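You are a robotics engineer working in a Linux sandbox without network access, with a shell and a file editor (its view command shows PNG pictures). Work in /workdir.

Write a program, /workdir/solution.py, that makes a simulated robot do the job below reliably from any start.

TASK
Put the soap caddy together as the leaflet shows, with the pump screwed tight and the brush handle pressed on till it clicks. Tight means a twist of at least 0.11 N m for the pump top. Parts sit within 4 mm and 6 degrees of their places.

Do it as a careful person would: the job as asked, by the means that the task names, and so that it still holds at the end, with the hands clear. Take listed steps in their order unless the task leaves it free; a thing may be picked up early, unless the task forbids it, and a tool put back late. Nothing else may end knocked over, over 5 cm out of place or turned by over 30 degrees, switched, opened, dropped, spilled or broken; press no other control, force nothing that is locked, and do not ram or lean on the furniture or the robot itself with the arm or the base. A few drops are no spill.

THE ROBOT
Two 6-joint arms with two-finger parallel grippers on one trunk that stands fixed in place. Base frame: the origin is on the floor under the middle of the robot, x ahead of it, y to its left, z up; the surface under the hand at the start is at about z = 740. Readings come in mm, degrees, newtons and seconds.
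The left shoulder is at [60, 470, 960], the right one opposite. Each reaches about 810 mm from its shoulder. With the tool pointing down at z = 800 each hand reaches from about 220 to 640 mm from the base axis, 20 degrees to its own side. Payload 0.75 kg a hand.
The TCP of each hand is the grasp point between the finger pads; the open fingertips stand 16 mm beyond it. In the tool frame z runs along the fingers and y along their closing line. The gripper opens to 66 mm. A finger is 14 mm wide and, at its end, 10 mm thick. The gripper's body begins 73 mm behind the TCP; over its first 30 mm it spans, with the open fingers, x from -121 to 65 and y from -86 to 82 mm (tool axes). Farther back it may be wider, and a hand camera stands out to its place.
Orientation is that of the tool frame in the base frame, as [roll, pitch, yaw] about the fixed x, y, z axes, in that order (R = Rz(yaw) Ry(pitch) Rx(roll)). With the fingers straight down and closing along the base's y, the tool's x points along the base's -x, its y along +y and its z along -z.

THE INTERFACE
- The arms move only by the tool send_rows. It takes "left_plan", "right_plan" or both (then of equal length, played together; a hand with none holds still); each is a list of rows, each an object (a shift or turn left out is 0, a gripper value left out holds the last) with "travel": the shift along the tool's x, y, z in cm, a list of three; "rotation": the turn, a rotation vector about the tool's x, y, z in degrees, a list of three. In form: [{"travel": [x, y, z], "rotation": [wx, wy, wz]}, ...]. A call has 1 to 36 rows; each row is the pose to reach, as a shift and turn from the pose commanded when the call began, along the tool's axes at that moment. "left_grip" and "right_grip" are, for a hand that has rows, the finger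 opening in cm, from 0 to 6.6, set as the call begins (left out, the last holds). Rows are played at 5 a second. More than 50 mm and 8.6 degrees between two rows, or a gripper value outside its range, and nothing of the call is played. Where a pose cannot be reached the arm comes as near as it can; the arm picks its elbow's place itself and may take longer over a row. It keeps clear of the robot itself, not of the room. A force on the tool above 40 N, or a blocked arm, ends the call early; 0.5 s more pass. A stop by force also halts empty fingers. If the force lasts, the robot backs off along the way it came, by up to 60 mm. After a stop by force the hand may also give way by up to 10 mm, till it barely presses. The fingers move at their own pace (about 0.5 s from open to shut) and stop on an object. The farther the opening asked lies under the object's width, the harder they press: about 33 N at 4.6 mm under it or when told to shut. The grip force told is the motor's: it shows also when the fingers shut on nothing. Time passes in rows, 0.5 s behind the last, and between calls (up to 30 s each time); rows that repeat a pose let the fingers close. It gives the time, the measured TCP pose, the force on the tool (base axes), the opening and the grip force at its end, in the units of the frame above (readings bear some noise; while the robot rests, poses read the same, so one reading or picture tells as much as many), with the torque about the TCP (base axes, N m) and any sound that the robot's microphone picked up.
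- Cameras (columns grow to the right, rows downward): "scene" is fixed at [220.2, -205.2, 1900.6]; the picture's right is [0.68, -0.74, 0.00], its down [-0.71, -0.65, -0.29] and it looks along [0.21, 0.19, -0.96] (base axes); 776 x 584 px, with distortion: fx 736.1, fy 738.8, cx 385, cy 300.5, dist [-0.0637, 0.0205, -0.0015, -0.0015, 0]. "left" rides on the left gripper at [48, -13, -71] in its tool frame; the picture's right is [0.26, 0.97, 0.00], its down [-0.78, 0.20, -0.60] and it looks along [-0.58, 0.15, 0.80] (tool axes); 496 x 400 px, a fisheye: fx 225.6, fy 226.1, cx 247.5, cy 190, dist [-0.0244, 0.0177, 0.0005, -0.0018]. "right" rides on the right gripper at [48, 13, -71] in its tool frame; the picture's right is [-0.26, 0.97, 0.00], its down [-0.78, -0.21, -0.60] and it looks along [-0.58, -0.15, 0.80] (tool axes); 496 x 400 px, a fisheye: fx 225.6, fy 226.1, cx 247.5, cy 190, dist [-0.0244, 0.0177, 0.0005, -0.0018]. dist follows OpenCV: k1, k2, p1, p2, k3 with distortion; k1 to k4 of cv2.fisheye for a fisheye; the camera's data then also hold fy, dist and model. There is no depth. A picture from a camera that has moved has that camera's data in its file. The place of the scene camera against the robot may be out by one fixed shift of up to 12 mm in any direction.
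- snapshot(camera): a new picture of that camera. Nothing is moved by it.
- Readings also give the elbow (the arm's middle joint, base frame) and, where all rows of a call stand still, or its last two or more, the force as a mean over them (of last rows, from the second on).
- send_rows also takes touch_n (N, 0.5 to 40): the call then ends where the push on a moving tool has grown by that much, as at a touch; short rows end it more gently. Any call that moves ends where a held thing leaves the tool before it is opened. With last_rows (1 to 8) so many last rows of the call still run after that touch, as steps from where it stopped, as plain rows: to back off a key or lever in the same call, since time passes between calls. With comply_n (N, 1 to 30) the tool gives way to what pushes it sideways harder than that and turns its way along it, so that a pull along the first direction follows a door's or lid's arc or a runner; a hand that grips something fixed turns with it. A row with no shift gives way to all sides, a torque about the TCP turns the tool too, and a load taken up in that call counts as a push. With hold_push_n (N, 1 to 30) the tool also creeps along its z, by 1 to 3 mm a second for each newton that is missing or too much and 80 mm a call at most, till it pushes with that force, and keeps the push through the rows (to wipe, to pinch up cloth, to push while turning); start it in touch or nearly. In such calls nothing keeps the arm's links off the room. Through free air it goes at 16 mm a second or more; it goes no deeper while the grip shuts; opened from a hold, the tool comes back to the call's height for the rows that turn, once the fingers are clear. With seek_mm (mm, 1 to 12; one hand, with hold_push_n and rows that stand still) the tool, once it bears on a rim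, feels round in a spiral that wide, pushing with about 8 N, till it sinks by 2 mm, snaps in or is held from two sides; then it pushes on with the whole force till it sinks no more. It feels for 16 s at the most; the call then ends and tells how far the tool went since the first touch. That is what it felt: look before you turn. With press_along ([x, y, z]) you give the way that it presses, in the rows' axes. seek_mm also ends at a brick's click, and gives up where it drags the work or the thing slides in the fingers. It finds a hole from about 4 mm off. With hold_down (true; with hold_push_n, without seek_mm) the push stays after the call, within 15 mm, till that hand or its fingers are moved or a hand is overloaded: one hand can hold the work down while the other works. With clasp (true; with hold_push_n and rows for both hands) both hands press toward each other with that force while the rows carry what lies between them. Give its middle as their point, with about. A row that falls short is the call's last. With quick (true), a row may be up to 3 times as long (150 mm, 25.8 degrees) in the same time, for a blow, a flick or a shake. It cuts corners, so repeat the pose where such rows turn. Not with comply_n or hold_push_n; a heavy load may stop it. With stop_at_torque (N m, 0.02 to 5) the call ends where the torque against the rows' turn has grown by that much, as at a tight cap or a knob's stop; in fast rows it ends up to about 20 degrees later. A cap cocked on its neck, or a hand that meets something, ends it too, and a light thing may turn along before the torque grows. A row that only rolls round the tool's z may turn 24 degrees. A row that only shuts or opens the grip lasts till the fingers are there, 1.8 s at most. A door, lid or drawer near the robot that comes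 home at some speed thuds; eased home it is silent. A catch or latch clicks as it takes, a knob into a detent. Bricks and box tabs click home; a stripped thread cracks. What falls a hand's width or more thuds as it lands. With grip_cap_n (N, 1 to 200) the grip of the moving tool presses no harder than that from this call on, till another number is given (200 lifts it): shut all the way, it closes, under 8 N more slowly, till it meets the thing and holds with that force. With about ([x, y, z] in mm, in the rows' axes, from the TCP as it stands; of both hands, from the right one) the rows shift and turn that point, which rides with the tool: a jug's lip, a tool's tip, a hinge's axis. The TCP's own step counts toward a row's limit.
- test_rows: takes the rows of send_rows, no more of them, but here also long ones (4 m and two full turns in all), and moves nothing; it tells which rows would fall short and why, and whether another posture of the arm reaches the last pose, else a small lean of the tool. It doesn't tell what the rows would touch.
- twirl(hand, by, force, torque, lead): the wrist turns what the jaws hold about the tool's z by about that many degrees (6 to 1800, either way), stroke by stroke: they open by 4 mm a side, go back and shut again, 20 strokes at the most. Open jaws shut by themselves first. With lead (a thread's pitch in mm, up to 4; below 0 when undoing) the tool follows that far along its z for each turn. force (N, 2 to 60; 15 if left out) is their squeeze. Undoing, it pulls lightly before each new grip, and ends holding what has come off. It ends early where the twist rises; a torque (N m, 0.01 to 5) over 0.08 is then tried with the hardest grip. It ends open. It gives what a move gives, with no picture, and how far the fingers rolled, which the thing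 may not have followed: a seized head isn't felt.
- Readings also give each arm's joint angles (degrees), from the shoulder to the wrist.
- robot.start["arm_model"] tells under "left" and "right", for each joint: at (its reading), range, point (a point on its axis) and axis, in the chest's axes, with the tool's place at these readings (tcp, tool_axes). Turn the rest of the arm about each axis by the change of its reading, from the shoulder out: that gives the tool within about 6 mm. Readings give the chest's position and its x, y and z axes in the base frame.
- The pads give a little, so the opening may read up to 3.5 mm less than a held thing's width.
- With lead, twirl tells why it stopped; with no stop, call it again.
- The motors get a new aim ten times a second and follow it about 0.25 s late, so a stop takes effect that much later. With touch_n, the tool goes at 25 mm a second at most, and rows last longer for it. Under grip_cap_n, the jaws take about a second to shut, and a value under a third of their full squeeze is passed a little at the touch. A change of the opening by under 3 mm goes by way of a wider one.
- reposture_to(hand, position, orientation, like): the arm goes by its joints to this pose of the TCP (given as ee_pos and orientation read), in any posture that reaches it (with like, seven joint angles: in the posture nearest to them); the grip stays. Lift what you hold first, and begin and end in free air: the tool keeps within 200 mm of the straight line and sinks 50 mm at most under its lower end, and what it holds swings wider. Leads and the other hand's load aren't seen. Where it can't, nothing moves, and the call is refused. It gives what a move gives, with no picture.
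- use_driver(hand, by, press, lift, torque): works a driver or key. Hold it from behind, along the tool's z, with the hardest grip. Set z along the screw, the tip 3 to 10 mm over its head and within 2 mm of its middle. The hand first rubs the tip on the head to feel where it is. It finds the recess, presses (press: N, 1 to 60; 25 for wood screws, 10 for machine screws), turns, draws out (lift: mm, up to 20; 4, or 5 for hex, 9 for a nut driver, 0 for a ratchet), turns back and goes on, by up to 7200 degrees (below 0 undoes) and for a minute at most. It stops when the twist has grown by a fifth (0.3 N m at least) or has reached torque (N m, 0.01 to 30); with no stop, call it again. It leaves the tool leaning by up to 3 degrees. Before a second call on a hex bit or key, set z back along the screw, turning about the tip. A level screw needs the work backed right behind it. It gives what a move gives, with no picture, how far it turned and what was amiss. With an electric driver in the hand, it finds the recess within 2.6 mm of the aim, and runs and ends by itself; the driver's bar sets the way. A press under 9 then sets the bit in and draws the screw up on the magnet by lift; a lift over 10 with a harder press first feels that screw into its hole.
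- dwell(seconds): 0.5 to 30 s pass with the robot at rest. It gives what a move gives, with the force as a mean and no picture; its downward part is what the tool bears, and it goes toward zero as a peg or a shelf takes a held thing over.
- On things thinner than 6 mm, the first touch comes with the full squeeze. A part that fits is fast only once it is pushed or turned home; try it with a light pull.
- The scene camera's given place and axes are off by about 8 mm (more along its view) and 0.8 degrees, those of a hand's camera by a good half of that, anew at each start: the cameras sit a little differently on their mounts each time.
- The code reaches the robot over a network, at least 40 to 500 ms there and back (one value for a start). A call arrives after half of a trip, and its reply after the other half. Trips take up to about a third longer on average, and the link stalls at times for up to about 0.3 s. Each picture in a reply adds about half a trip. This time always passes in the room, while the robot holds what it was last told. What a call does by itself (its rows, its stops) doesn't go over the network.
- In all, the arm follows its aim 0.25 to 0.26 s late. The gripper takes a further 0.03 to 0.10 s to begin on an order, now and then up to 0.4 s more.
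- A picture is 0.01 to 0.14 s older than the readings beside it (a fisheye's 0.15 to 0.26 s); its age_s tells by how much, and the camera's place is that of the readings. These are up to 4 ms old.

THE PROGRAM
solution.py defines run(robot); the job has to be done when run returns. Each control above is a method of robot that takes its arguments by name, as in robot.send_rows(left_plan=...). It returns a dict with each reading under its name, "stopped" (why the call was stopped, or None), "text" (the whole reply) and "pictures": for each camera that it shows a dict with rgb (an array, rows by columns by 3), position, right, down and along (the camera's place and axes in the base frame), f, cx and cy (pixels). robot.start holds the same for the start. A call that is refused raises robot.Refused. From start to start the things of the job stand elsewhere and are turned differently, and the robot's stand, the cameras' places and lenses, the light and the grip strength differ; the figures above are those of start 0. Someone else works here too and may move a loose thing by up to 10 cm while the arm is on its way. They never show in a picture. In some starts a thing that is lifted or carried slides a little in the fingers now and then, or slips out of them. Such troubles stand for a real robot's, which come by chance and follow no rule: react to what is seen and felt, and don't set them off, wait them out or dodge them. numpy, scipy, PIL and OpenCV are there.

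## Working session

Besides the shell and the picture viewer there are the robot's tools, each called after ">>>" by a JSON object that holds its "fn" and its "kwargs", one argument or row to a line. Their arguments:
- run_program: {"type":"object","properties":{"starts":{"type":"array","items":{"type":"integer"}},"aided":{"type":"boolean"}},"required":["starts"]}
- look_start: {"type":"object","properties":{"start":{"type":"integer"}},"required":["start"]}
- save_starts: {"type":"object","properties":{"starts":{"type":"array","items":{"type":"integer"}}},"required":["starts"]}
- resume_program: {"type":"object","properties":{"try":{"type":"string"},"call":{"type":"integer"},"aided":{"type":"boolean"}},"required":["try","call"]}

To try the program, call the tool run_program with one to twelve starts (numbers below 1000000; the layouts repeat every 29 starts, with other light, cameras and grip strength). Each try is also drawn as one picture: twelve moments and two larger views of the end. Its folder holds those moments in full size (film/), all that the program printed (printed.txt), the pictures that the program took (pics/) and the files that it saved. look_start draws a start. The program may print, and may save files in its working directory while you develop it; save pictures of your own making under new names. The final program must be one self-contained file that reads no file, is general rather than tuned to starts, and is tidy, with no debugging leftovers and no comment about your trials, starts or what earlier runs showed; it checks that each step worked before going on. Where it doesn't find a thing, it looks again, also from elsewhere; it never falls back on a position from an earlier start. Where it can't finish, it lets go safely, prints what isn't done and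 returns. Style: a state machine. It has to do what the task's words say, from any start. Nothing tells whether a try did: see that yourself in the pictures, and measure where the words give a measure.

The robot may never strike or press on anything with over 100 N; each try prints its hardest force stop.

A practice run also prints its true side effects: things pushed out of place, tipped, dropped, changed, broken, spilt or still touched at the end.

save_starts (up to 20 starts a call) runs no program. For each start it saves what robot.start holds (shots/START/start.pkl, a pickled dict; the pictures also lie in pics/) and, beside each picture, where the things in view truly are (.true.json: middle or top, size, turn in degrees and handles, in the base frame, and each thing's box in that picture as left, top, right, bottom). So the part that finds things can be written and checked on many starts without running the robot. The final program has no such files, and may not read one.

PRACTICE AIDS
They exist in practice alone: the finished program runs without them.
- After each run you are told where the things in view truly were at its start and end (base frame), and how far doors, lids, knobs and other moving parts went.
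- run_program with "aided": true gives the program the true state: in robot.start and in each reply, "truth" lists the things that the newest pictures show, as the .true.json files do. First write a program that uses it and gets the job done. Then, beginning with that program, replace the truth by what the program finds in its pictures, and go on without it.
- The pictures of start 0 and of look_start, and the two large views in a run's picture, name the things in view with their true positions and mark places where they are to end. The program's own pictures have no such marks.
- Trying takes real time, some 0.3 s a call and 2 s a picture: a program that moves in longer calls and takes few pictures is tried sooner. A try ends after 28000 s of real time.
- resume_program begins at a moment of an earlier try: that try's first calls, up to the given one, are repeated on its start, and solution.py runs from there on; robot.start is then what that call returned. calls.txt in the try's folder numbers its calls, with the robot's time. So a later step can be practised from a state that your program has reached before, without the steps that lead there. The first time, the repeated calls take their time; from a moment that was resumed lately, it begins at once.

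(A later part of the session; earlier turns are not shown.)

```bash
cd /workdir; sed -n 1,330p src/h_job.py
```

```text
from g_arm import *
# ---------------------------------------------------------------- the job

TABLE_SPOTS = [np.array([x, y]) for x in (330, 510, 690) for y in (-340, -170, 0, 170, 340)]
TABLE_GRID = np.stack(np.meshgrid(*(np.arange(low, high, 5) for low, high in zip(*WORKSPACE))), -1)[:, :, 2]
LEAFLET_SPOTS = [np.array([x, y]) for x in (700, 820) for y in (-160, -40, 80, 200)]
OVERVIEWS = ((400, 190, 960, -35, 0), (420, 90, 930, 25, -20), (400, 170, 920, -90, 15))  # x, y, z, yaw, lean
AT_COLLAR, AT_HEAD, OVER_NOZZLE = 76.0, 94.0, 123.0  # heights of the tool along the pump
PUMP_WIDTH, PUMP_OPENING, PITCH, PUMP_HOME = {AT_COLLAR: 29.0, AT_HEAD: 21.0}, 48.0, 3.0, 41.0
SCREW_PUSH, TIGHT_PUSH, TIGHT_READING, DRAG_PUSH = 21.0, 25.0, 0.15, 8.0
STEP, MOST_LAG = 14.0, 7.0
MOST_TROUBLES, MOST_LEGS, MOST_STROKES = 30, 12, 20


class Stuck(Exception):
    """No way is left to go on with the job."""


class Job:
    """The state machine. Each state is a method that gives the next state, or None at the end.

    survey, calibrate: find the parts and the errors of the arms
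    choose, examine:   take up the next step of the leaflet once the last one is seen to be done
    approach, grip, lift, carry, watch, insert, press, release, check: move one part
    drag, put_back:    slide a flat part into reach; set a badly held part down again
    wind, stroke, face: screw the pump tight and turn its nozzle to the front
    centre:            set the finished brush in the middle of its cell
    recover, seek:     get the hands free after trouble and find what was lost
    inspect, finish:   look the caddy over, clear the hands and tell what isn't done
    """

    def __init__(self, robot):
        self.rig = Rig(robot)
        self.world, self.planner = self.rig.world, self.rig.planner
        self.todo, self.unfastened, self.hidden = list(PLACES), {"pump", "handle"}, set()
        self.failed, self.legs = [], dict.fromkeys(SHAPES, 0)
        self.name = self.leg = self.origin = self.first_sight = None
        self.troubles = self.clicks = self.nudges = self.strokes = self.tight_strokes = self.inspections = 0

    def run(self, state):
        while state:
            try:
                state = state()
            except Stuck as reason:
                print(f"Giving up: {reason}")
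                state = self.finish
            except Exception as trouble:
                print(f"In {state.__name__}: {trouble}"[:160])
                print("  " + __import__("traceback").format_exc()) if not isinstance(trouble, Trouble) else None  # DEV
                self.troubles += 1
                state = self.recover if self.troubles < MOST_TROUBLES else None if state == self.finish else self.finish

    # -- helpers

    @property
    def hand(self):
        return self.leg.hand

    def grip_pose(self):
        """Where the tool is to grip the part."""
        return self.world.where(self.name) @ self.leg.grip.tool

    def held_grip(self):
        """The grip as it has turned out."""
        return self.leg.grip._replace(tool=inv(self.world.where(self.name)) @ self.world.where(self.hand))

    def goal(self):
        """Where the part is to end; a round one may stay turned as it is."""
        goal = self.planner.goal(self.leg.place)
        if self.leg.place.turns == ROUND:
            return goal @ pose(R=rot_z(heading(goal[:3, :3].T @ self.world.where(self.name)[:3, 0])))
        return goal

    def over(self, goal, height):
        """The tool's pose that holds the part so high over a goal."""
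        return shifted(goal, height * UP) @ self.held_grip().tool

    def height(self):
        """How high the part is over its goal."""
        return between(self.goal(), self.world.where(self.name))[2]

    def has_slid(self):
        return norm(between(self.leg.grip.tool, self.held_grip().tool)) > 7

    def clicked(self):
        """Whether the part is the handle, and has been heard to snap onto the head."""
        if self.name == "handle" and self.leg.place.holder and self.rig.clicks > self.clicks:
            self.unfastened.discard("handle")
        return self.name == "handle" and "handle" not in self.unfastened

    def join_brush(self):
        """Enters the brush as one piece that stands upright where its handle is."""
        handle, floor = self.world.where("handle"), self.planner.goal(PLACES["head"])[2, 3]
        head = pose([*handle[:2, 3], floor], rot_z(heading(handle[:3, 0])))
        self.world.put("head", head, "frame", [1.5, 1.5, 0.3, 0.3, 0.3, 1])
        self.world.put("handle", head @ PLACES["handle"].seat, "head", [0.2, 0.2, 0.3, 0.3, 0.3, 1])

    def look_at_load(self, hand):
        """Looks how a part hangs in the fingers. A pump that rises from the thread brings the bottle along."""
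        world, views = self.world, self.rig.views(hand)
        if world.held(hand) == "pump" and norm(self.planner.miss("pump")[:2]) < 40:
            poses = [world.where("pump") @ pose(turns * PITCH * UP) @ inv(PLACES["pump"].seat) for turns in (0, 2.5)]
            if world.adopt(views, "bottle", poses, hand, [2, 1.5, 3, 2, 2, 2], FAIR_FIT):
                world.put("pump", world.where("pump"), "bottle", [1, 1, 1, 1, 1, 5])
        self.rig.observe(views, world.held(hand))

    def sense(self, *names):
        """Looks at the part and at what takes it. Those that are named have to be found."""
        holder = self.leg.place.holder
        beside = [name for name in (holder, self.name) if name and name not in names]
        return self.rig.look((self.hand, other(self.hand))[:2 if holder else 1], *filter(None, names), beside=beside)

    def jolt(self):
        """Allows for what takes the part having shifted in its own guides."""
        holder = self.leg.place.holder
        if holder in PLACES and holder in self.world.base:
            self.world.loosen(holder, np.array([1, 1, 0.1, 0.3, 0.3, 0.3]) * PLACES[holder].play / 4)

    def lower(self, top, bottom):
        """Lowers the part step by step, and stops if it lags behind."""
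        for height in np.linspace(top, bottom, 1 + int(np.ceil((top - bottom) / STEP)))[1:]:
            self.rig.line(self.hand, self.over(self.goal(), height), 4, touching=True)
            print("  lowered", round(height, 1), self.planner.miss(self.name))  # DEV
            if self.height() > max(height + MOST_LAG, 4):
                raise Trouble(f"the {self.name} catches")

    def wanted(self):
        """The lost parts, but for those that may still come to light as others are cleared away before their turn."""
        return [name for name in self.world.lost if name not in self.hidden or name in self.todo[:1]]

    def take_stock(self):
        """Lists the steps that aren't done, as far as is known."""
        seated = [name for name in PLACES if self.world.root(name) not in HANDS and name in self.world.known() and self.planner.seated(name)]
        for name in seated:
            if self.world.holder[name] != PLACES[name].holder:
                self.planner.settle(name)
        self.todo = [name for name in PLACES if name not in seated or name in self.unfastened]

    def review(self, scene):
        """Follows the things on the table that the scene camera doesn't see in their places any more."""
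        world = self.world
        for name in world.known():
            if world.holder[name] is None and name != "leaflet" and world.shows(scene, name):
                share = world.fit(scene, name)[0]
                print("   review", name, round(share, 2)) if share < 0.7 else None  # DEV
                if share < GOOD_FIT and world.find(scene, name, [apply(world.where(name), SHAPES[name].middle)[:2]], 130, 0.8):
                    print(f"The {name} has moved.")

    def overviews(self):
        """Takes pictures of the table with each hand's camera from a few sides, one at a time."""
        for hand, side in zip(HANDS, (1, -1)):
            for x, y, z, yaw, lean in OVERVIEWS:
                self.rig.park(other(hand))
                self.rig.travel(hand, inverse(hand, pose((x, side * y, z), rot_z(side * yaw) @ rot_y(lean) @ DOWN)))
                yield from self.rig.views(hand)
        self.rig.park(*HANDS)

    def look_closely(self, name, M, scene, shun, least):
        """Searches for a part around a pose with the hands' cameras. Gives whether that share of its edges was found."""
        views = self.rig.look_around(name, M, shun)
        self.rig.observe(views)
        return self.world.search_around([scene] + views, name, M, least)

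    def fallen_home(self, name):
        """The place of a part that was lost over it, in a list that is empty otherwise."""
        if name not in PLACES or name not in self.world.base or PLACES[name].holder not in self.world.known():
            return []
        goal = self.planner.goal(PLACES[name])
        return [goal] if norm(between(goal, self.world.where(name))[:2]) < 60 else []

    def plan(self):
        """The next leg for the part, or for one that lies on it."""
        world, planner, name = self.world, self.planner, self.name
        toll = 3 + 2 * self.legs[name]
        if world.holder[name] in HANDS:
            moves = Moves(planner, name, self.failed)
            return (moves.best(toll) if name == self.todo[0] else moves.detour()) or moves.aside()
        above = [(SHAPES[name], shifted(world.where(name), 10 * UP))]
        for n in self.todo[1:]:
            if n in world.known() and world.holder[n] is None and world.where(n)[2, 3] > world.where(name)[2, 3] + 4 \
                    and clearance(above, [(SHAPES[n], world.where(n))], 3) < 3:
                self.name = n
                return Moves(planner, n, self.failed).detour()
        leg = Moves(planner, name, self.failed).best(toll)
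        if name == PARTITIONS[0] and all(world.holder[n] == "stand" for n in PARTITIONS):
            world.swap(*PARTITIONS)
            swapped = Moves(planner, name, self.failed).best(toll)
            if swapped and (not leg or swapped.cost < leg.cost):
                return swapped
            world.swap(*PARTITIONS)
        return leg

    # -- states: finding the parts

    def survey(self):
        rig, world = self.rig, self.world
        for hand in HANDS:
            rig.play(hand, eased([world.joints(hand), self.planner.home[hand]], hand, 30), **{f"{hand}_grip": WIDE / 10})
        scene, = rig.views("scene")
        world.find(scene, "leaflet", LEAFLET_SPOTS, 75, 0.8)
        for name in RESTS:
            if name not in ("leaflet", *PARTITIONS) and not world.find(scene, name, TABLE_SPOTS, 95, 0.72):
                world.lost.append(name)
        self.first_sight = scene, world.parts()
        corners = np.vstack([self.planner.area * 0.2 + 0.8 * self.planner.area.mean(0)]
                            + [apply(M, shape.corners)[:, :2] for shape, M in world.parts(["leaflet"])])
        self.planner.area = np.array([corners.min(0), corners.max(0)])
        return self.calibrate

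    def calibrate(self):
        """Shows each hand's camera the table, which tells how its arm's readings are off."""
        mounted = dict.fromkeys(HANDS, False)
        for view in self.overviews():
            mounted[view.camera] = mounted[view.camera] or self.world.find_fingers(view)
            self.rig.observe([view])
        return self.choose

    def seek(self):
        """Searches for a lost part with the scene camera, then with the hands' cameras, and looks closely at the likeliest spots."""
        rig, world = self.rig, self.world
        self.name = name = self.wanted()[0]
        rig.park(*HANDS)
        scene, = views = rig.views("scene")
        self.review(scene)
        last, shun = [], []

        def confirmed(guesses, least=SURE_FIT):
            return any(self.look_closely(name, M, scene, shun, least) for M in distinct(name, guesses, 12))

        if name in world.base:
            scene.discount(*self.first_sight)
            last = [world.where(name)]
        first = world.sighted(scene, name, TABLE_SPOTS) + self.fallen_home(name)
        if confirmed(first + (world.hunt(views, name, *WORKSPACE, 5)[:2] + last if last else [])):
            return self.choose
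        for view in self.overviews():
            rig.observe([view])
            views.append(view)
            if confirmed(world.sighted(view, name, TABLE_SPOTS)):
                return self.choose
        leads = [resting(name, RESTS[name][0][0], spot[:2], 0) for spot in itertools.islice(world.leads(views, name, TABLE_GRID), 8)]
        if confirmed(last + leads + first + world.hunt(views, name, *WORKSPACE, 5)[:2], GOOD_FIT):
            return self.choose
        if last or name not in self.todo[1:]:
            raise Stuck(f"the {name} isn't to be found")
        self.hidden.add(name)
        return self.choose

    # -- states: moving a part

    def choose(self):
        world, planner = self.world, self.planner
        if not self.wanted():
            self.take_stock()
        if self.wanted():
            return self.seek
        if not self.todo:
            return self.inspect
        held = world.held("left") or world.held("right")
        self.name, self.leg = held or self.todo[0], None
        if self.name == "pump" and not held and planner.seated("pump"):
            return self.wind
        if self.name == "frame" and world.riders("frame"):
            raise Stuck("the frame has shifted with parts in it")
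        if not held:
            self.review(*self.rig.views("scene"))
        for planner.cramped in (False, True):
            self.leg = self.plan()
            if self.leg:
                break
        self.legs[self.name] += 1 if self.leg else 3
        if self.legs[self.name] > MOST_LEGS:
            raise Stuck(f"no way is left to move the {self.name}")
        return self.examine if not self.leg else self.carry if held else self.approach

    def examine(self):
        """Looks closely at a part that seems out of reach."""
        self.world.loosen(self.name, [3, 3, 1, 2, 2, 3])
        self.rig.observe(self.rig.look_around(self.name, self.world.where(self.name), []), self.name)
        return self.choose

    def approach(self):
        """Brings the hand before the part, looking at it from above, from the standoff and from close by."""
        rig, world, name, hand, grip = self.rig, self.world, self.name, self.hand, self.leg.grip
        planned = world.where(name)
        world.loosen(name, [1.5, 1.5, 0.3, 0.3, 0.3, 1])
        rig.park(other(hand))
        for distance, height in ((STANDOFF, 60), (STANDOFF, 0), (sunk(name, grip) + 8, 0)):
            M = backed(self.grip_pose(), distance)
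            q = inverse(hand, M)
            if height:
                q = None if q is None or world.holder[name] in HANDS else self.planner.raised(hand, q, height)
                if q is None or clearance(arm_things(hand, q, WIDE)[:3], self.planner.obstacles(), 10) < 10:
                    continue
                rig.travel(hand, q, WIDE)
            elif distance == STANDOFF:
                rig.travel(hand, q, grip.opening)
            else:
                rig.line(hand, M)
            rig.look([hand], name)
            if unlike(name, planned, world.where(name)) > 15:
                print(f"The {name} has moved.")
                return self.choose
        return self.grip

    def grip(self):
        """Closes the fingers on the part; a hand that held it out lets go."""
        rig, world, name, hand, grip = self.rig, self.world, self.name, self.hand, self.leg.grip
        M, holder = self.grip_pose(), world.holder[name]
        rig.arrive(hand, backed(M, sunk(name, grip) + 4), FINGERTIP, M[:3, 2], 1.0)
        over_table = apply(M, finger_shape(grip.opening).corners)[:, 2].min() - TABLE
        rig.line(hand, shifted(M, -(over_table + 1.5) * UP) if over_table < 3 else M, 6, touching=True)
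        if grip.width == 0:
            return self.drag
        width = rig.fingers(hand, 0)
        print("  width", width, "of", grip.width, between(M, world.where(hand)))  # DEV
        if not max(EMPTY, grip.width - 5) < width < grip.width + 3:
            raise Trouble(f"the fingers missed the {name}")
        off = apply(inv(M), apply(world.where(hand), FINGERTIP))[1] * M[:3, 1]
        self.origin, self.clicks = shifted(world.where(name), off), rig.clicks
        world.put(name, self.origin, hand, [1.5, 0.7, 1.5, 1.5, 2, 1.5])
        rig.friction[hand].drift(0.15)
        if holder in HANDS:
            rig.withdraw(holder, world.opening[holder] + 13)
            self.origin = None
        elif holder == "stand":
            world.loosen(holder, [2, 2, 0.3, 0.3, 0.3, 2])
        return self.centre if self.clicked() else self.lift

    def drag(self):
```

```bash
cd /workdir; sed -n 330,650p src/h_job.py; cat devlib.py
```

```text
    def drag(self):
        """Slides the part over the table under the fingertips."""
        rig, world, name, hand = self.rig, self.world, self.name, self.hand
        start, end = world.where(hand), self.over(self.leg.place.seat, 0)
        rig.press(hand, shifted(start, -UP), DRAG_PUSH, FINGERTIP)
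        rig.line(hand, end, 6, touching=True, pushes=DRAG_PUSH)
        world.put(name, self.leg.place.seat, None, [15, 15, 0.2, 0.2, 0.2, 8])
        rig.withdraw(hand, self.leg.grip.opening)
        return self.check

    def lift(self):
        """Lifts the part clear and looks how it hangs in the fingers."""
        rig, world, name, hand = self.rig, self.world, self.name, self.hand
        if self.origin is not None:
            rig.line(hand, shifted(world.where(hand), self.planner.rise(name) * UP), 8)
        self.look_at_load(hand)
        if world.held(hand) != name:
            return self.choose
        grip = self.held_grip()
        print("  slid", between(inv(self.leg.grip.tool), inv(grip.tool)), "sunk", sunk(name, grip), sunk(name, self.leg.grip))  # DEV
        if self.origin is not None and sunk(name, grip) < min(8, sunk(name, self.leg.grip) - 4):
            print(f"The {name} has slid to the fingertips.")
            return self.put_back
        return self.choose if self.has_slid() else self.carry

    def put_back(self):
        self.rig.line(self.hand, self.over(self.origin, 0), 6, touching=True)
        self.leg = self.leg._replace(place=Place(None, self.origin))
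        return self.release

    def carry(self):
        rig, place, hand = self.rig, self.leg.place, self.hand
        rig.make_room(other(hand))
        q = inverse(hand, self.over(self.planner.goal(place), 0 if self.leg.then else place.entry + HOVER))
        rig.travel(hand, q if q is None or self.leg.then else self.planner.raised(hand, q, 25))
        self.world.loosen(self.name, [2, 0.3, 3, 2, 4.5, 0.5])
        if self.leg.then:
            rig.look([hand], self.name)
            self.leg = self.leg.then
            return self.approach
        return self.watch if place.holder else self.insert

    def watch(self):
        """The free hand takes a place from which it sees the part go in."""
        world, place, hand, watcher = self.world, self.leg.place, self.hand, other(self.hand)
        goal = self.planner.goal(place)
        poses = [self.over(goal, h) for h in (*place.gates, 0, place.entry + HOVER)] + [backed(self.over(goal, 0), STANDOFF)]
        postures = [q for q in (inverse(hand, M) for M in poses) if q is not None] + [world.joints(hand)]
        keep_off = [thing for q in postures for thing in arm_things(hand, q, self.leg.grip.opening)[:3]]
        keep_off.append((SHAPES[self.name], world.where(self.name)))
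        subjects = [(SHAPES[self.name], shifted(goal, (place.gates[-1] + 4) * UP)), (SHAPES[place.holder], world.where(place.holder))]
        shun = []
        for _ in range(3):
            q = self.planner.viewpoint(watcher, subjects, goal[:3, 3] + place.entry * UP, keep_off, shun)
            if q is None or self.planner.route(watcher, q, WIDE):
                break
            shun.append(q)
        self.rig.travel(watcher, self.planner.home[watcher] if q is None or len(shun) == 3 else q, WIDE)
        return self.insert

    def insert(self):
        """Lines the part up over each of its guides in turn and lowers it through them."""
        rig, name, hand, place = self.rig, self.name, self.hand, self.leg.place
        self.sense(place.holder, name)
        if self.has_slid():
            return self.choose
        rig.travel(hand, inverse(hand, self.over(self.planner.goal(place), place.entry + HOVER - 4)))
        for gate, below in zip(place.gates, (*(g + 5 for g in place.gates[1:]), 0)):
            foot = apply(inv(self.held_grip().tool), (place.entry - gate) * UP)
            rig.arrive(hand, self.over(self.goal(), gate + 5), foot, -UP, 1.5, 1)
            if name not in self.sense(name):
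                raise Trouble(f"the {name} isn't to be seen")
            if self.has_slid():
                raise Trouble(f"the {name} has slid in the fingers")
            print("  hover", self.planner.miss(name), np.sqrt(np.diag(self.world.doubt(name, (0, 0, 0), place.holder))))  # DEV
            rig.arrive(hand, self.over(self.goal(), gate + 3), foot, -UP, 0.6, 4)
            print("  settled", self.planner.miss(name))  # DEV
            self.lower(gate, max(gate - STEP, -4))
            if gate - STEP > below:
                self.lower(gate - STEP, below)
        if not place.gates:
            rig.line(hand, self.over(self.goal(), 0), 6, touching=True)
        return self.press

    def press(self):
        """Presses the part home; the handle has to click."""
        rig, world, name, hand, place = self.rig, self.world, self.name, self.hand, self.leg.place
        for push in (place.push, place.push + 7):
            if not self.clicked():
                rig.press(hand, shifted(world.where(hand), -UP), push, inv(self.held_grip().tool)[:3, 3])
            if place.holder is None or self.clicked():
                return self.release
            world.loosen(name, [0.5, 0.3, 0.5, 0.5, 1, 0.5])
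            self.jolt()
            self.sense()
            print("  pressed", self.planner.miss(name), rig.reading[hand + "_wrist_force"], rig.clicks)  # DEV
            if name != "handle" and self.planner.seated(name):
                return self.release
        raise Trouble(f"the {name} doesn't go home")

    def release(self):
        world, name = self.world, self.name
        self.rig.relax(self.hand)
        world.put(name, world.where(name), self.leg.place.holder, [1, 1, 0.7, 1, 1, 1])
        if self.clicked():
            self.join_brush()
        elif name == "grid" and self.planner.seated(name):
            self.planner.settle(name)
        self.rig.withdraw(self.hand, self.leg.grip.opening)
        return self.check

    def check(self):
        """Looks how the part has come to rest. The brush is gripped again if it stands off the middle of its cell."""
        self.jolt()
        self.sense(self.name)
        print("  placed", self.name, self.planner.miss(self.name))  # DEV
        if self.clicked():
            self.join_brush()
            print("  brush", self.planner.off_centre("head"))  # DEV
            return self.grip if 1.5 + 0.4 * self.nudges < norm(self.planner.off_centre("head")) < 8 else self.choose
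        if self.planner.seated(self.name):
            self.planner.settle(self.name)
        if self.name == "pump":
            self.tight_strokes = 0
        return self.choose

    def centre(self):
        """Lifts the brush a little and sets it down in the middle of its cell."""
        rig, world, hand = self.rig, self.world, self.hand
        self.nudges += 1
        world.put("head", world.where("handle") @ inv(PLACES["handle"].seat), "frame", [1] * 6)
        end = shifted(world.where(hand), self.planner.off_centre("head"))
        rig.arrive(hand, shifted(end, 2.5 * UP), FINGERTIP, -UP, 0.5)
        rig.line(hand, end, 3, touching=True)
        return self.release

    # -- states: screwing the pump on

    def over_pump(self, hand, height, roll):
        """The posture with the tool at that height along the pump, and the wrist at that roll.

        The tool leans if that spares the arm: freely high up, and where it grips only if it has to.
        """
        tips, above = apply(self.world.where("pump"), height * UP - FINGERTIP), max(height - AT_HEAD, 0)
        axis = unit(np.cross(tips - SHOULDER[hand], UP))
        postures = {lean: inverse(hand, pose(tips, from_vector(lean * axis) @ DOWN) @ pose(-FINGERTIP)) for lean in np.arange(5 + above / 4)}
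        q = postures[min(postures, key=lambda lean: (strain(postures[lean]) + lean * (0.2 if above else 2), -lean))]
        return None if q is None else np.r_[q[:5], roll]

    def first_roll(self):
        """The roll that has the nozzle between the fingers, with the wrist wound back."""
        tool = forward(self.hand, self.over_pump(self.hand, AT_HEAD, 0))
        return np.clip(heading(tool[:3, :3].T @ self.world.where("pump")[:3, 1]) % 180 - 180, -155, -25)

    def askew(self):
        """The turn, in the way that tightens, and the shift that would set the bottle and its pump right."""
        turn = (heading(self.world.where("pump")[:3, 0]) - heading(self.world.where("dish")[:3, 0]) + 20) % 360 - 20
        return turn, self.planner.off_centre("bottle")

    def along_pump(self, heights, roll, pace, **options):
        """Takes the tool through those heights along the pump."""
        way = [self.over_pump(self.hand, height, roll) for height in heights]
        if any(q is None for q in way):
            raise Trouble(f"the {self.hand} arm doesn't reach the pump")
        self.rig.play(self.hand, eased([self.world.joints(self.hand)] + way, self.hand, pace), **options)
        M = forward(self.hand, way[-1])
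        if abs(self.world.where(self.hand)[2, 3] - M[2, 3]) > 9:
            raise Trouble(f"the {self.hand} hand catches on the pump")
        return M

    def take_pump(self, height):
        rig, hand = self.rig, self.hand
        M = self.along_pump((OVER_NOZZLE, AT_HEAD, height), self.first_roll(), 34, **{f"{hand}_grip": PUMP_OPENING / 10})
        rig.arrive(hand, M, np.zeros(3), -UP, 1.5)
        if abs(rig.fingers(hand, 0) - PUMP_WIDTH[height]) > 4:
            raise Trouble("the fingers missed the pump")

    def leave_pump(self, turned, sunk):
        rig, world, hand = self.rig, self.world, self.hand
        pump = inv(world.where("bottle")) @ world.where("pump")
        on_thread = pose((pump[2, 3] - sunk) * UP, rot_z(heading(pump[:3, 0]) - turned))
        world.put("pump", world.where("bottle") @ on_thread, "bottle", [0.3, 0.3, 1.5, 0.5, 0.5, 6])
        world.loosen("bottle", [1.3, 1.3, 0.1, 0.1, 0.1, 0.1])
        rig.relax(hand)
        rig.fingers(hand, PUMP_OPENING)
        self.along_pump((AT_HEAD + 5, OVER_NOZZLE), world.joints(hand)[5], 12)
        rig.look([hand], "pump")

    def wind(self):
        """Brings the nearer hand over the pump."""
        hand = min(HANDS, key=lambda hand: norm(SHOULDER[hand] - self.world.where("pump")[:3, 3]))
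        if self.over_pump(hand, AT_HEAD, 0) is None:
            raise Stuck("no hand gets over the pump")
        self.leg = Leg(0, hand, Grip(I4, PUMP_WIDTH[AT_HEAD], PUMP_OPENING, 0), PLACES["pump"])
        self.rig.park(other(hand))
        self.rig.travel(hand, self.over_pump(hand, OVER_NOZZLE, self.first_roll()), WIDE)
        self.rig.look([hand], "pump")
        return self.stroke if self.tight_strokes < 2 else self.face

    def stroke(self):
        """Half a turn of the pump. The hand bears down, so that the bottle stands still till the thread is tight.

        It grips the pump's head; if the fingers slide down on it, their tips come to rest on the collar.
        """
        rig, world, hand = self.rig, self.world, self.hand
        self.strokes += 1
        if self.strokes > MOST_STROKES:
            raise Stuck("the pump doesn't get tight")
        self.take_pump(AT_HEAD)
        start, top, twists = world.joints(hand), world.where(hand), []
        push = TIGHT_PUSH if self.tight_strokes else SCREW_PUSH
        down = (rig.posture(hand, shifted(top, -UP)) - start) * [1, 1, 1, 1, 1, 0]
        for rows in np.array_split(np.linspace(0, 1, 24), 3):
            depths = np.clip((top - world.where(hand))[2, 3] - 0.7, 0, 6) + (rows - rows[0]) * PITCH / 2
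            postures = start + np.outer(depths, down) + np.outer(rows, [0, 0, 0, 0, 0, 180])
            rig.play(hand, postures, True, push * np.minimum(0.4 + 10 * rows, 1), np.zeros(3))
            twists.append(rig.reading[f"{hand}_moment"][2])
        stiff = np.mean(twists[1:]) > TIGHT_READING
        self.leave_pump(180, 0 if stiff else PITCH / 2)
        height = between(world.where("bottle"), world.where("pump"))[2]
        print("  twists", twists, rig.reading[hand + "_wrist_force"], between(world.where("bottle"), world.where("pump")))  # DEV
        if height < PUMP_HOME:
            self.tight_strokes += 1 if stiff else 0.4
        return self.stroke if self.tight_strokes < 2 else self.face

    def face(self):
        """Turns the bottle by its pump till the nozzle points to the front, and sets it in the middle of its cell."""
        rig, world, hand = self.rig, self.world, self.hand
        for tries in range(6):
            turn, off = self.askew()
            print("  face", turn, off)  # DEV
            if abs(turn) < 3 and norm(off) < 1.4 + 0.4 * tries:
                break
            self.take_pump(AT_COLLAR)
            turn = min(turn, 160 - world.joints(hand)[5])
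            end = rig.posture(hand, shifted(world.where(hand), off))
            rig.play(hand, eased([world.joints(hand), end + [0, 0, 0, 0, 0, turn]], hand, 34), True)
            world.put("bottle", shifted(world.where("bottle"), off), "frame", [1, 1, 0.3, 0.3, 0.3, 1])
            self.leave_pump(turn, 0)
        self.unfastened.discard("pump")
        return self.choose

    # -- states: trouble and the end

    def let_go(self, hand):
        """Sets down what a hand holds: on a free spot if there is a way to one, else where it is."""
        rig, world, name = self.rig, self.world, self.world.held(hand)
        leg = Moves(self.planner, name, []).aside()
        try:
            if leg:
                rig.travel(hand, inverse(hand, shifted(leg.place.seat, RISE * UP) @ leg.grip.tool))
            drop = next((d for d in range(250) if clearance([(SHAPES[name], shifted(world.where(name), -d * UP))], self.planner.obstacles(), 1) < 1), 0)
            rig.line(hand, shifted(world.where(hand), -(drop + 1) * UP), 6, touching=True)
        finally:
            world.lose(name)
            rig.withdraw(hand, world.opening[hand] + 13)

    def recover(self):
        """Gets the hands clear of whatever they met; a part that has left the fingers is lost."""
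        rig, world = self.rig, self.world
        rig.take(rig.robot.dwell(seconds=1))
        if self.leg:
            self.failed.append(self.leg)
            self.jolt()
        for hand in HANDS:
            name = world.held(hand)
            if name and not rig.gripping(hand):
                world.lose(name)
                rig.withdraw(hand, self.leg.grip.opening if self.leg else WIDE, 40)
            elif name in world.lost:
                self.let_go(hand)
            elif name and self.leg and self.clicked():
                return self.release
            elif name == "pump" and self.leg and self.leg.place.holder and self.planner.seated(name):
                return self.release
            elif name:
                self.rise_clear(hand, name)
            elif self.leg and hand == self.hand and not rig.parked(hand):
                rig.withdraw(hand, max(self.leg.grip.opening, world.opening[hand]), 40)
        return self.choose

    def rise_clear(self, hand, name):
        """Lifts a held part out of what it touches, and looks at it."""
        rig, world = self.rig, self.world
        if clearance([(SHAPES[name], world.where(name))], self.planner.obstacles(), 8) < 8:
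            rig.line(hand, forward(hand, self.planner.raised(hand, world.joints(hand), self.planner.rise(name))), 6, touching=True)
        world.loosen(name, [2, 0.5, 2, 1.5, 3, 1.5])
        self.look_at_load(hand)

    def inspect(self):
        """Looks the caddy over; what isn't in its place is done again."""
        rig, world = self.rig, self.world
        self.inspections += 1
        shown = [name for name in PLACES if name not in ("grid", "head")]
        for name in shown:
            world.loosen(name, [0.7, 0.7, 0.3, 0.5, 0.5, 0.5])
        rig.observe(rig.look_around("bottle", world.where("bottle"), []), *shown)
        turn, off = self.askew()
        if abs(turn) > 5 or norm(off) > 3.5:
            self.unfastened.add("pump")
        self.take_stock()
        print("  inspect", turn, off, {n: self.planner.miss(n) for n in PLACES})  # DEV
        return self.choose if self.todo and self.inspections < 3 else self.finish

    def finish(self):
        for hand in HANDS:
            try:
                if self.world.held(hand):
                    self.let_go(hand)
                self.rig.park(hand)
            except Trouble as trouble:
                print(f"In finish: {trouble}")
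        print(f"Not done: {', '.join(self.todo)}." if self.todo else "The soap caddy is together.")


def run(robot):
    job = Job(robot)
    job.run(job.survey)

# ======== development harness
import pickle as _pickle, time as _time, os as _os, io as _io, json as _json, traceback as _tb
np.set_printoptions(precision=1,suppress=True,linewidth=200)
_NAME={'bamboo grid':'grid','brush handle':'handle','brush head':'head','caddy frame':'frame','cloth rail':'rail','drip dish':'dish','parts stand':'stand','pump top':'pump','soap bottle':'bottle','bamboo partition':'partition'}
class _P(_pickle.Pickler):
    def persistent_id(s,o):
        if isinstance(o,type) and globals().get(o.__name__) is o and o.__name__!='Rotation': return o.__name__
        if isinstance(o,Recorder): return '_robot'
        if isinstance(o,View): return 'view:'+_keep(o)
class _U(_pickle.Unpickler):
    def persistent_load(s,n):
        if n.startswith('view:'): v=View.__new__(View); v.__dict__=_undump(open(n[5:],'rb').read()); return v
        return globals().get(n)
def _keep(v):
    if not hasattr(v,'file'): v.file=_os.path.abspath('first_view.pkl'); open(v.file,'wb').write(_dump(v.__dict__))
    return v.file
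def _dump(o): f=_io.BytesIO(); _P(f).dump(o); return f.getvalue()
def _undump(b): return _U(_io.BytesIO(b)).load()
def _light(r):
    r=dict(r); r['pictures']={c:{k:v for k,v in p.items() if k!='rgb'} for c,p in r.get('pictures',{}).items()}; return r
class Recorder:
    def __init__(s,robot):
        s._r=robot; s.start=robot.start; s.Refused=robot.Refused; s.log=[]; s.n=0; s.truth={}; s.spent={}
    def __getattr__(s,name):
        f=getattr(s._r,name)
        def g(**k):
            s.n+=1
            t=_time.time()
            try: r=f(**k); s.spent[name]=s.spent.get(name,0)+_time.time()-t
            except s.Refused as e:
                s.log.append(dict(n=s.n,name=name,k=k,r=None,err=str(e))); raise
            s.log.append(dict(n=s.n,name=name,k=k,r=_light(r)))
            if name=='snapshot': s.rgb=r['pictures'][k['camera']]['rgb']
            return r
        return g
def _hook(job):
    look=World.look; W=job.world
    def l(self,view,first=()):
        before=_dump(self); t=_time.time(); seen=look(self,view,first); e=next(e for e in _robot.log[::-1] if e['name']=='snapshot' and e['k']['camera']==view.camera)
        e.update(before=before,after=_dump(self),first=first,notes=self.notes)
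        _say(f'   look {e["n"]} {view.camera} {_time.time()-t:.1f}s '+' '.join(n.replace('partition ','p') for n in self.notes)); return seen
    World.look=l
def _say(*a):
    with open('trace.txt','a') as f: __builtins_print(*a,file=f)
import builtins as _b
__builtins_print=_b.print
def print(*a):
    _say(*a)
    if not str(a[0]).startswith(' '): __builtins_print(*a)
def run(robot):
    global _robot
    _robot=Recorder(robot); cfg=_json.load(open('/workdir/dev.json')); t0=_time.time(); _os.makedirs('ck',exist_ok=True)
    if cfg.get('resume'):
        job,state,_robot.n=_undump(open(cfg['resume'],'rb').read()); state=cfg.get('state') or state; job.rig.take(robot.start); job.planner.home={h:job.planner.parking(h) for h in HANDS}; job.world.lost=cfg.get('lost',job.world.lost)
    else: job,state=Job(_robot),cfg.get('state','survey')
    job.todo=cfg.get('todo',job.todo)
    if cfg.get('only'):
        stock=Job.take_stock
        def only(self): stock(self); self.todo=[n for n in self.todo if n in cfg['only']]
        Job.take_stock=only
    _hook(job)
    def wrap(name):
        f=getattr(Job,name)
        def g(self):
            self.rig.reading=_light(self.rig.reading); self.planner.note=self.world.last=None
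            open(f'ck/{_robot.n:03d}_{name}.pkl','wb').write(_dump((self,name,_robot.n)))
            _say(f'{_robot.n} {name} {self.name} t={self.rig.reading["time_s"]:.0f} real={_time.time()-t0:.0f}'+(f' {self.leg.hand} cost {self.leg.cost:.1f} z {self.leg.grip.tool[:3,2]} at {self.leg.grip.tool[:3,3]} w {self.leg.grip.width} to {self.leg.place.holder} {bool(self.leg.then)}' if name=='approach' else ''))
            if [name,self.todo[0] if self.todo else None]==cfg.get('until'): return None
            return f(self)
        g.__name__=name; setattr(Job,name,g)
    for n in STATES: wrap(n)
    try: job.run(globals()[state](job) if state.startswith('exp') else getattr(job,state))
    except Exception: __builtins_print(_tb.format_exc()[-300:]); _say(_tb.format_exc())
    finally: job.rig.reading=_light(job.rig.reading); job.planner.note=job.world.last=None; open(f'ck/{_robot.n:03d}_zend.pkl','wb').write(_dump((job,'choose',_robot.n))); _pickle.dump(dict(start=_light(robot.start),log=_robot.log),open('log.pkl','wb')); __builtins_print('calls',_robot.n,'real',round(_time.time()-t0),{k:round(v) for k,v in _robot.spent.items()},_time.strftime('%X'),'MB',__import__('resource').getrusage(0).ru_maxrss//1024,'cpu',round(_time.process_time()))
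STATES=[n for n,f in vars(Job).items() if callable(f) and f.__code__.co_argcount==1 and f.__code__.co_firstlineno>=Job.survey.__code__.co_firstlineno and n not in('first_roll','askew')]
```

```bash
cd /workdir; sed -n 1,290p src/f_plan.py
```

```text
from e_world import *
# ---------------------------------------------------------------- grips and places

FINGERTIP = np.array([0.0, 0.0, 16.5])
WIDE = 66.0
X, Y = I3[0], I3[1]


class Grip(NamedTuple):
    tool: np.ndarray  # the tool's pose in the part's frame
    width: float
    opening: float  # with which the fingers come and go
    cost: float


def pinches(point, closing, toward, width, depth, leans, cost=0.0, berth=12.0):
    """Grips on a point, depth behind the fingertips: from the given direction, leaning about the closing line."""
    grips = []
    for lean in leans:
        z = from_vector(closing * lean) @ toward
        R = np.column_stack([np.cross(closing, z), closing, z])
        grips.append(Grip(pose(point - R @ (FINGERTIP - depth * UP), R), width, min(WIDE, width + berth), cost))
    return grips


def round_grips(height, width, depth, leans, cost=0.0, berth=12.0, step=15):
    """Grips from all sides on something that is round about the part's z."""
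    return [g for a in range(0, 360, step) for g in pinches(height * UP, rot_z(a) @ Y, -UP, width, depth, leans, cost, berth)]


def plate_grips(point, closing, toward, width, cost):
    """Grips across a plate, with the fingertips level with its back, on which the point lies."""
    return [g for u in SIDES for lean in both_ways(48, 8)
            for g in pinches(point - toward * (1.2 + 0.06 * abs(lean)), u * closing, toward, width, 0, [lean], cost)]


STEEP = both_ways(60, 10)
SIDEWAYS, ASKEW = ([u * a for u in SIDES for a in leans] for leans in (range(75, 181, 15), range(45, 136, 15)))
GRIPS = {
    "grid": [g for x in (0, -8, 8, -14, 14, -35, 35, -60, 60, -85, 85) for g in plate_grips(x * X, Y, -UP, 57.8, abs(x) / 30)]
            + [g for u, v, x in itertools.product(SIDES, SIDES, (-60, -20, 20, 60))
               for g in pinches(np.array([x, 18 * v, 4]), u * UP, -v * Y, 8, 6, both_ways(45, 15), 1 + abs(x) / 30)],
    "frame": [g for u in SIDES for x in (0, -25, 25, -55, 55, -80, 80) for skew, z, depth in ((0, 42, 12), (-9, 50, 6), (9, 50, 6))
              for g in pinches(np.array([x, 0, z]), u * rot_x(skew) @ Y, rot_x(skew) @ -UP, 57.8, depth, both_ways(56, 8),
                               (x / 40) ** 2 + abs(skew) / 4)]
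             + [g for u, v, x in itertools.product(SIDES, SIDES, (0, -40, 40, -75, 75))
                for g in pinches(np.array([x, 27 * v, 30]), u * UP, -v * Y, 60, 12, both_ways(45, 15), 1 + (x / 50) ** 2)],
    "partition 1": [g for u in SIDES for y in (0, -14, 14) for z, cost in ((52, 0), (62, 0.7), (70, 2))
                    for g in pinches(np.array([0, y, z]), u * X, -UP, 5, 8, both_ways(70, 10), cost + abs(y) / 20, 14)]
                   + [g for u, v, z in itertools.product(SIDES, SIDES, (15, 37, 59))
                      for g in pinches(np.array([0, 17 * v, z]), u * X, -v * Y, 5, 8, both_ways(45, 15), 1, 14)]
                   + [g for v in SIDES for z in (10, 22, 37, 52, 66) for g in plate_grips(np.array([2.5 * v, 0, z]), Y, v * X, 51, 1 + abs(z - 37) / 30)],
    "bottle": round_grips(73, 48.6, 8, STEEP) + round_grips(103, 21.6, 6, STEEP, 1.0, 16) + round_grips(40, 48.6, 10, SIDEWAYS, 0.5),
    "head": round_grips(36.5, 9.2, 5, both_ways(25, 5), 0.0, 10) + round_grips(25.5, 47.7, 6, [*both_ways(60, 15), *SIDEWAYS], 1.0),
    "handle": round_grips(42, 39.6, 12, STEEP) + round_grips(43, 39.6, 7, [*STEEP, *SIDEWAYS], 0.7) + round_grips(9, 27, 7, SIDEWAYS, 1.0),
    "pump": round_grips(66, 29.5, 10, both_ways(140, 10)) + round_grips(38, 5, 5, ASKEW, 1.5) + round_grips(14, 5, 5, ASKEW, 3.0),
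    "rail": [g for x in (0, -22, 22, -44, 44) for a in range(0, 360, 10) for skew in (0, -20, 20, -35, 35)
             for g in pinches(np.array([x, 0, RAIL_BAR]), rot_x(a) @ Y, rot_x(a) @ -UP, 18, 7, [skew], abs(x) / 40 + abs(skew) / 30)],
}
GRIPS["partition 2"] = GRIPS["partition 1"]
SHALLOW_GRIPS = {"pump": [g for height, width, cost in ((66, 29.5, 2), (82, 9.2, 3), (46, 5, 3), (30, 5, 3.5))
                          for g in round_grips(height, width, 3.5, [u * a for u in SIDES for a in range(50, 131, 8)], cost, 8, 5)]}


class Place(NamedTuple):
    holder: object  # the part that takes it, or None for a pose in the base frame
    seat: np.ndarray  # its pose there
    gates: tuple = ()  # the heights over the seat at which it meets its guides
    turns: tuple = (0,)  # the turns about its own z that make no difference
    play: float = 0.0  # how far it can shift in its guides
    push: float = 5.0  # the newtons that take it home
    drop: float = 4.0  # from how high it falls home when let go

    @property
    def entry(self):
        return max(self.gates, default=0)

    def turned(self, angle):
        return self._replace(seat=self.seat @ pose(R=rot_z(angle)))


ROUND, TWO_WAYS = tuple(range(0, 360, 15)), (0, 180)
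PLACES = {"grid": Place("dish", pose((0, CELL_Y, DISH_FLOOR)), (17,), TWO_WAYS, 1.3, drop=10),
          "frame": Place("dish", pose((0, CELL_Y, DISH_FLOOR + 8)), (9,), TWO_WAYS, 1.3),
          "partition 1": Place("frame", pose((-SLOT_X, 0, 0)), (60,), TWO_WAYS, 0.8),
          "partition 2": Place("frame", pose((SLOT_X, 0, 0)), (60,), TWO_WAYS, 0.8),
          "bottle": Place("frame", pose((-CELL_X, 0, 0)), (74,), ROUND, 2.6),
          "pump": Place("bottle", pose((0, 0, 47.5)), (62.5, 5.5), ROUND, 0.8, drop=2.5),
          "head": Place("frame", pose((CELL_X, 0, 0)), (60,), ROUND, 3.0),
          "handle": Place("head", pose((0, 0, 32.1)), (10,), ROUND, 0.3, 25),
          "rail": Place("dish", pose((0, SOCKET_Y, DISH_FLOOR)), (26,), TWO_WAYS, 0.8, 12)}


# ---------------------------------------------------------------- planning

def block(low, high, berth):
    s = Shape(berth)
    s.box(GROUND, low, high, 0)
    s.points = s.done().corners
    return s, I4


FURNITURE = [block((150, -900, 600), (1200, 900, TABLE), 0), block((-300, -700, 600), (178, 700, 835), 10)]
SIDE_BENCH = block((150, 0, 600), (1200, 600, TABLE), 0)[0]
WORKSPACE = np.array([220.0, -430, TABLE]), np.array([780.0, 430, TABLE + 150])
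STANDOFF, RISE, HOVER = 55.0, 35.0, 14.0


def other(hand):
    return HANDS[hand == "left"]


def strain(q):
    """How ill a posture suits fine work: stretched out, near a joint's end or with a straight wrist. Infinite if it is none."""
    if q is None or (q < JOINT_MIN).any() or (q > JOINT_MAX).any():
        return np.inf
    ends = np.maximum(0, 1 - np.minimum(q - JOINT_MIN, JOINT_MAX - q) / [10, 10, 25, 10, 10, 15])
    return 3 * ends @ ends + 4 * max(0, 1 - abs(q[4]) / 25) ** 2 + (q[3] / 90) ** 2 + 0.3 * (q[5] / 160) ** 2


def sunk(name, grip):
    """How far a part reaches in between the fingers, near enough to be touched by them."""
    x, y, z = (apply(inv(grip.tool), SHAPES[name].points) - FINGERTIP).T
    return -z[(np.abs(x) < 9 - 0.3 * z) & (np.abs(y) > grip.width / 2 - 8) & (np.abs(y) < grip.opening / 2 + 12)].min(initial=-5)


def backed(M, distance):
    return M @ pose(-distance * UP)


class Planner:
    """Chooses ways and viewpoints that the arms reach and that keep clear of everything."""

    def __init__(self, world):
        self.world = world
        self.area = np.array([[250.0, -330], [600, 330]])
        self.cramped = False  # whether it makes do with shallow grips and with less room over the benches
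        self.home = {hand: self.parking(hand) for hand in HANDS}

    def parking(self, hand):
        """The posture at the table's side in which an arm hides least of it from the scene camera."""
        eye, ahead = self.world.eye("scene")[:3, 3], inverse(hand, pose((300, SHOULDER[hand][1], 980), DOWN))
        rays = unit(np.stack(np.meshgrid(*np.linspace(*WORKSPACE, 16).T), -1).reshape(-1, 3) - eye)

        def cost(q):
            return np.isfinite(cast_all(arm_things(hand, q, WIDE), eye, rays)[0]).mean() + abs(q[0]) / 1000

        return min((ahead + [turn * np.sign(SHOULDER[hand][1]), 0, 0, 0, 0, 0] for turn in range(0, 81, 20)), key=cost)

    def loose(self, without=()):
        """The parts that no hand holds."""
        return self.world.parts([*without, *(n for hand in HANDS for n in self.world.riders(hand))])

    def obstacles(self, without=()):
        """Those parts, the furniture, the benches to both sides, and all room where an unseen leaflet might stand."""
        edges = max(self.area[1, 1], 330) + 60, min(self.area[0, 1], -330) - 660
        benches = [(SIDE_BENCH, pose((0, y, 25 if self.cramped else 90))) for y in edges]
        wall = [(SHAPES["leaflet"], pose((self.area[1, 0] + 15, y, TABLE), rot_z(-90))) for y in (-210, 210)]
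        return self.loose(without) + FURNITURE + benches + ([] if "leaflet" in self.world.base else wall)

    def load(self, hand):
        """The parts in a hand, with their poses in the tool's frame."""
        back = inv(self.world.where(hand))
        return [(SHAPES[n], back @ self.world.where(n)) for n in self.world.riders(hand)]

    def moving(self, hand, q, opening=None):
        things = arm_things(hand, q, self.world.opening[hand] if opening is None else opening)
        return things[:3] + [(shape, things[0][1] @ M) for shape, M in self.load(hand)]

    def goal(self, place):
        """The pose of a place; if its holder isn't in its own place yet, the pose that it will have."""
        holder = place.holder
        if holder in PLACES and self.world.holder.get(holder) != PLACES[holder].holder:
            return self.goal(PLACES[holder]) @ place.seat
        return (I4 if holder is None else self.world.where(holder)) @ place.seat

    def miss(self, name):
        """How a part lies against its place, turned as near as may be: its shift where it enters its guide, and its turn."""
        place = PLACES[name]
        D = pose(-place.entry * UP) @ inv(self.goal(place)) @ self.world.where(name) @ pose(place.entry * UP)
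        yaw = heading(D[:3, 0])
        return between(I4, D @ pose(R=rot_z(-yaw if place.turns == ROUND else wrapped(yaw, 180) - yaw)))

    def off_centre(self, name):
        """The shift that would set the bottle or the brush head in the middle of its cell over the dish."""
        middle = self.goal(PLACES["frame"]) @ PLACES[name].seat
        return (middle - self.world.where(name))[:3, 3] * [1, 1, 0]

    def seated(self, name):
        """Whether a part is down in its guides; beside them or on top of them it would be farther off."""
        place, miss, corners = PLACES[name], self.miss(name), SHAPES[name].corners
        tipped = (corners @ from_vector(miss[3:])[2] - corners[:, 2]).max()
        return norm(miss[:2]) < place.play + 4.5 and -14 < miss[2] < place.drop - max(0, tipped - 2.5) and norm(miss[3:]) < 7

    def settle(self, name):
        """Enters a seated part as resting in its place."""
        world, place, miss = self.world, PLACES[name], self.miss(name)
        M = world.where(name) if place.turns == ROUND else self.goal(place) @ nudge(miss)
        world.put(name, M, place.holder, [1, 1, 1, 1, 1, 3 if place.turns == ROUND else 0.6])
        seat = place.seat @ pose(R=rot_z(heading((inv(self.goal(place)) @ M)[:3, 0]) * (place.turns == ROUND)))
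        lean = 0.3 if name in ("grid", "frame", "bottle", "head") else 2
        world.expect(name, seat, [place.play + 0.5, place.play + 0.5, 20 if name == "pump" else 0.3, lean, lean, 20])

    def rise(self, name):
        """How far a part has to go straight up to be clear of the others."""
        M, others = self.world.where(name), self.loose([name] + self.world.riders(name))
        return next((h for h in np.arange(RISE, 120, 10) if clearance([(SHAPES[name], shifted(M, h * UP))], others, 6) >= 6), RISE)

    # -- ways

    def raised(self, hand, q, height):
        """A posture with the tool that much higher, drawn in if it has to be."""
        M = shifted(forward(hand, q), height * UP)
        inward = unit((SHOULDER[hand] - backed(M, HAND)[:3, 3]) * [1, 1, 0])
        for pull in range(0, 200, 10):
            lifted = inverse(hand, shifted(M, pull * inward), q)
            if lifted is not None and lifted[2] > min(q[2], 30) and (lifted[3:] > JOINT_MIN[3:]).all() and (lifted[3:] < JOINT_MAX[3:]).all():
                return lifted
        return q

    def route(self, hand, end, opening=None, over_table=True):
        """Postures that lead an arm to the posture end, well clear of things and with a load kept over the table; None if there are none."""
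        start = self.world.joints(hand)
        fixed = self.obstacles() + self.moving(other(hand), self.world.joints(other(hand))) + self.world.arm(other(hand))[3:]
        load, opening = self.load(hand), self.world.opening[hand] if opening is None else opening

        def gap(q, limit):
            things = arm_things(hand, q, opening)
            return clearance(things[:3] + [(shape, things[0][1] @ M) for shape, M in load], fixed, limit)

        def length(a, b):
            return np.abs(b - a) @ [9, 9, 7, 3, 4, 2.5]

        ends = [(start, gap(start, 20)), (end, gap(end, 20))]
        if ends[1][1] < 0:
            return None

        @functools.lru_cache(maxsize=None)
        def free(a, b, margin):
            a, b, done = np.array(a), np.array(b), 0.0
            while done < length(a, b):
                q = a + (b - a) * done / length(a, b)
                need = min(margin, *(g - 1.5 + 0.05 * length(q, e) for e, g in ends))
                room = gap(q, need + 45) - need
                if room < 0:
                    return False
                done += max(room, 10)
            return True

        heights = (70, 120, 180) if self.world.lost else (0, 30, 70, 120, 180)
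        outs, ins = ([self.raised(hand, q, h) for h in heights] for q in (start, end))
        hubs = [self.home[hand]]
        if load and over_table:
            middles = [self.area.mean(0) + [0, side * np.sign(SHOULDER[hand][1])] for side in (120, 240)]
            hubs = [q for q in (inverse(hand, pose((*xy, z), DOWN)) for xy in middles for z in (900, 980)) if q is not None]
        ways = [[start, a, b, end] for a in outs for b in ins]
        ways += [[start, a, np.r_[c[:5], (a[5] + b[5]) / 2], b, end] for a in outs for b in ins for c in (self.raised(hand, (a + b) / 2, 90), *hubs)]
        ways.sort(key=lambda way: sum(length(a, b) + 40 * (length(a, b) > 1) for a, b in zip(way, way[1:])))
        for margin, way in itertools.product((20, 8), ways):
            if all(free(tuple(a), tuple(b), margin) for a, b in zip(way, way[1:])):
                return [b for a, b in zip(way, way[1:]) if length(a, b) > 1] or [end]
        return None

    # -- viewpoints

    def viewpoint(self, hand, subjects, point, keep_off=(), shun=()):
        """The posture from which a hand's camera tells most about how the subjects (shapes with poses) lie at a point.

        keep_off are things to come, which it leaves room for and looks past; shun are postures not to take again.
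        """
        world = self.world
        fixed = self.obstacles()
        sight = unit(np.array([-0.36, 0, 0.93]))
        options = []
        for azimuth, slope, distance, roll in itertools.product(range(0, 360, 30), (20, 35, 55, 75), (160, 210, 270, 340), range(0, 360, 90)):
            R = rot_z(azimuth) @ rot_y(90 + slope) @ rot_z(roll) @ aligning(sight, UP)
            M = pose(point - R @ (distance * sight + world.mount(hand)[:3, 3]), R)
            q = inverse(hand, M)
            if strain(q) < 4 and all(np.abs(q - s).max() > 25 for s in shun):
                options.append((q, M))
        hiding = self.loose() + list(keep_off[:3]) + list(subjects)
        scored = []
        for q, M in options:
            eye = M @ world.mount(hand)
            doubt = sum(np.linalg.inv(self.information(eye, hiding + [(finger_shape(WIDE), M)], *s, point)) for s in subjects)
            weights = np.array([1, 1, 0.5, 1, 1, 1])
            scored.append((np.log(np.diag(doubt) @ weights) + 0.15 * strain(q) + 0.002 * np.abs(q - world.joints(hand)).max(), q))
        for _, q in sorted(scored, key=lambda s: s[0]):
            things = arm_things(hand, q, WIDE)[:3]
            if clearance(things, fixed, 15) >= 15 and clearance(things, keep_off, 10) >= 10:
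```

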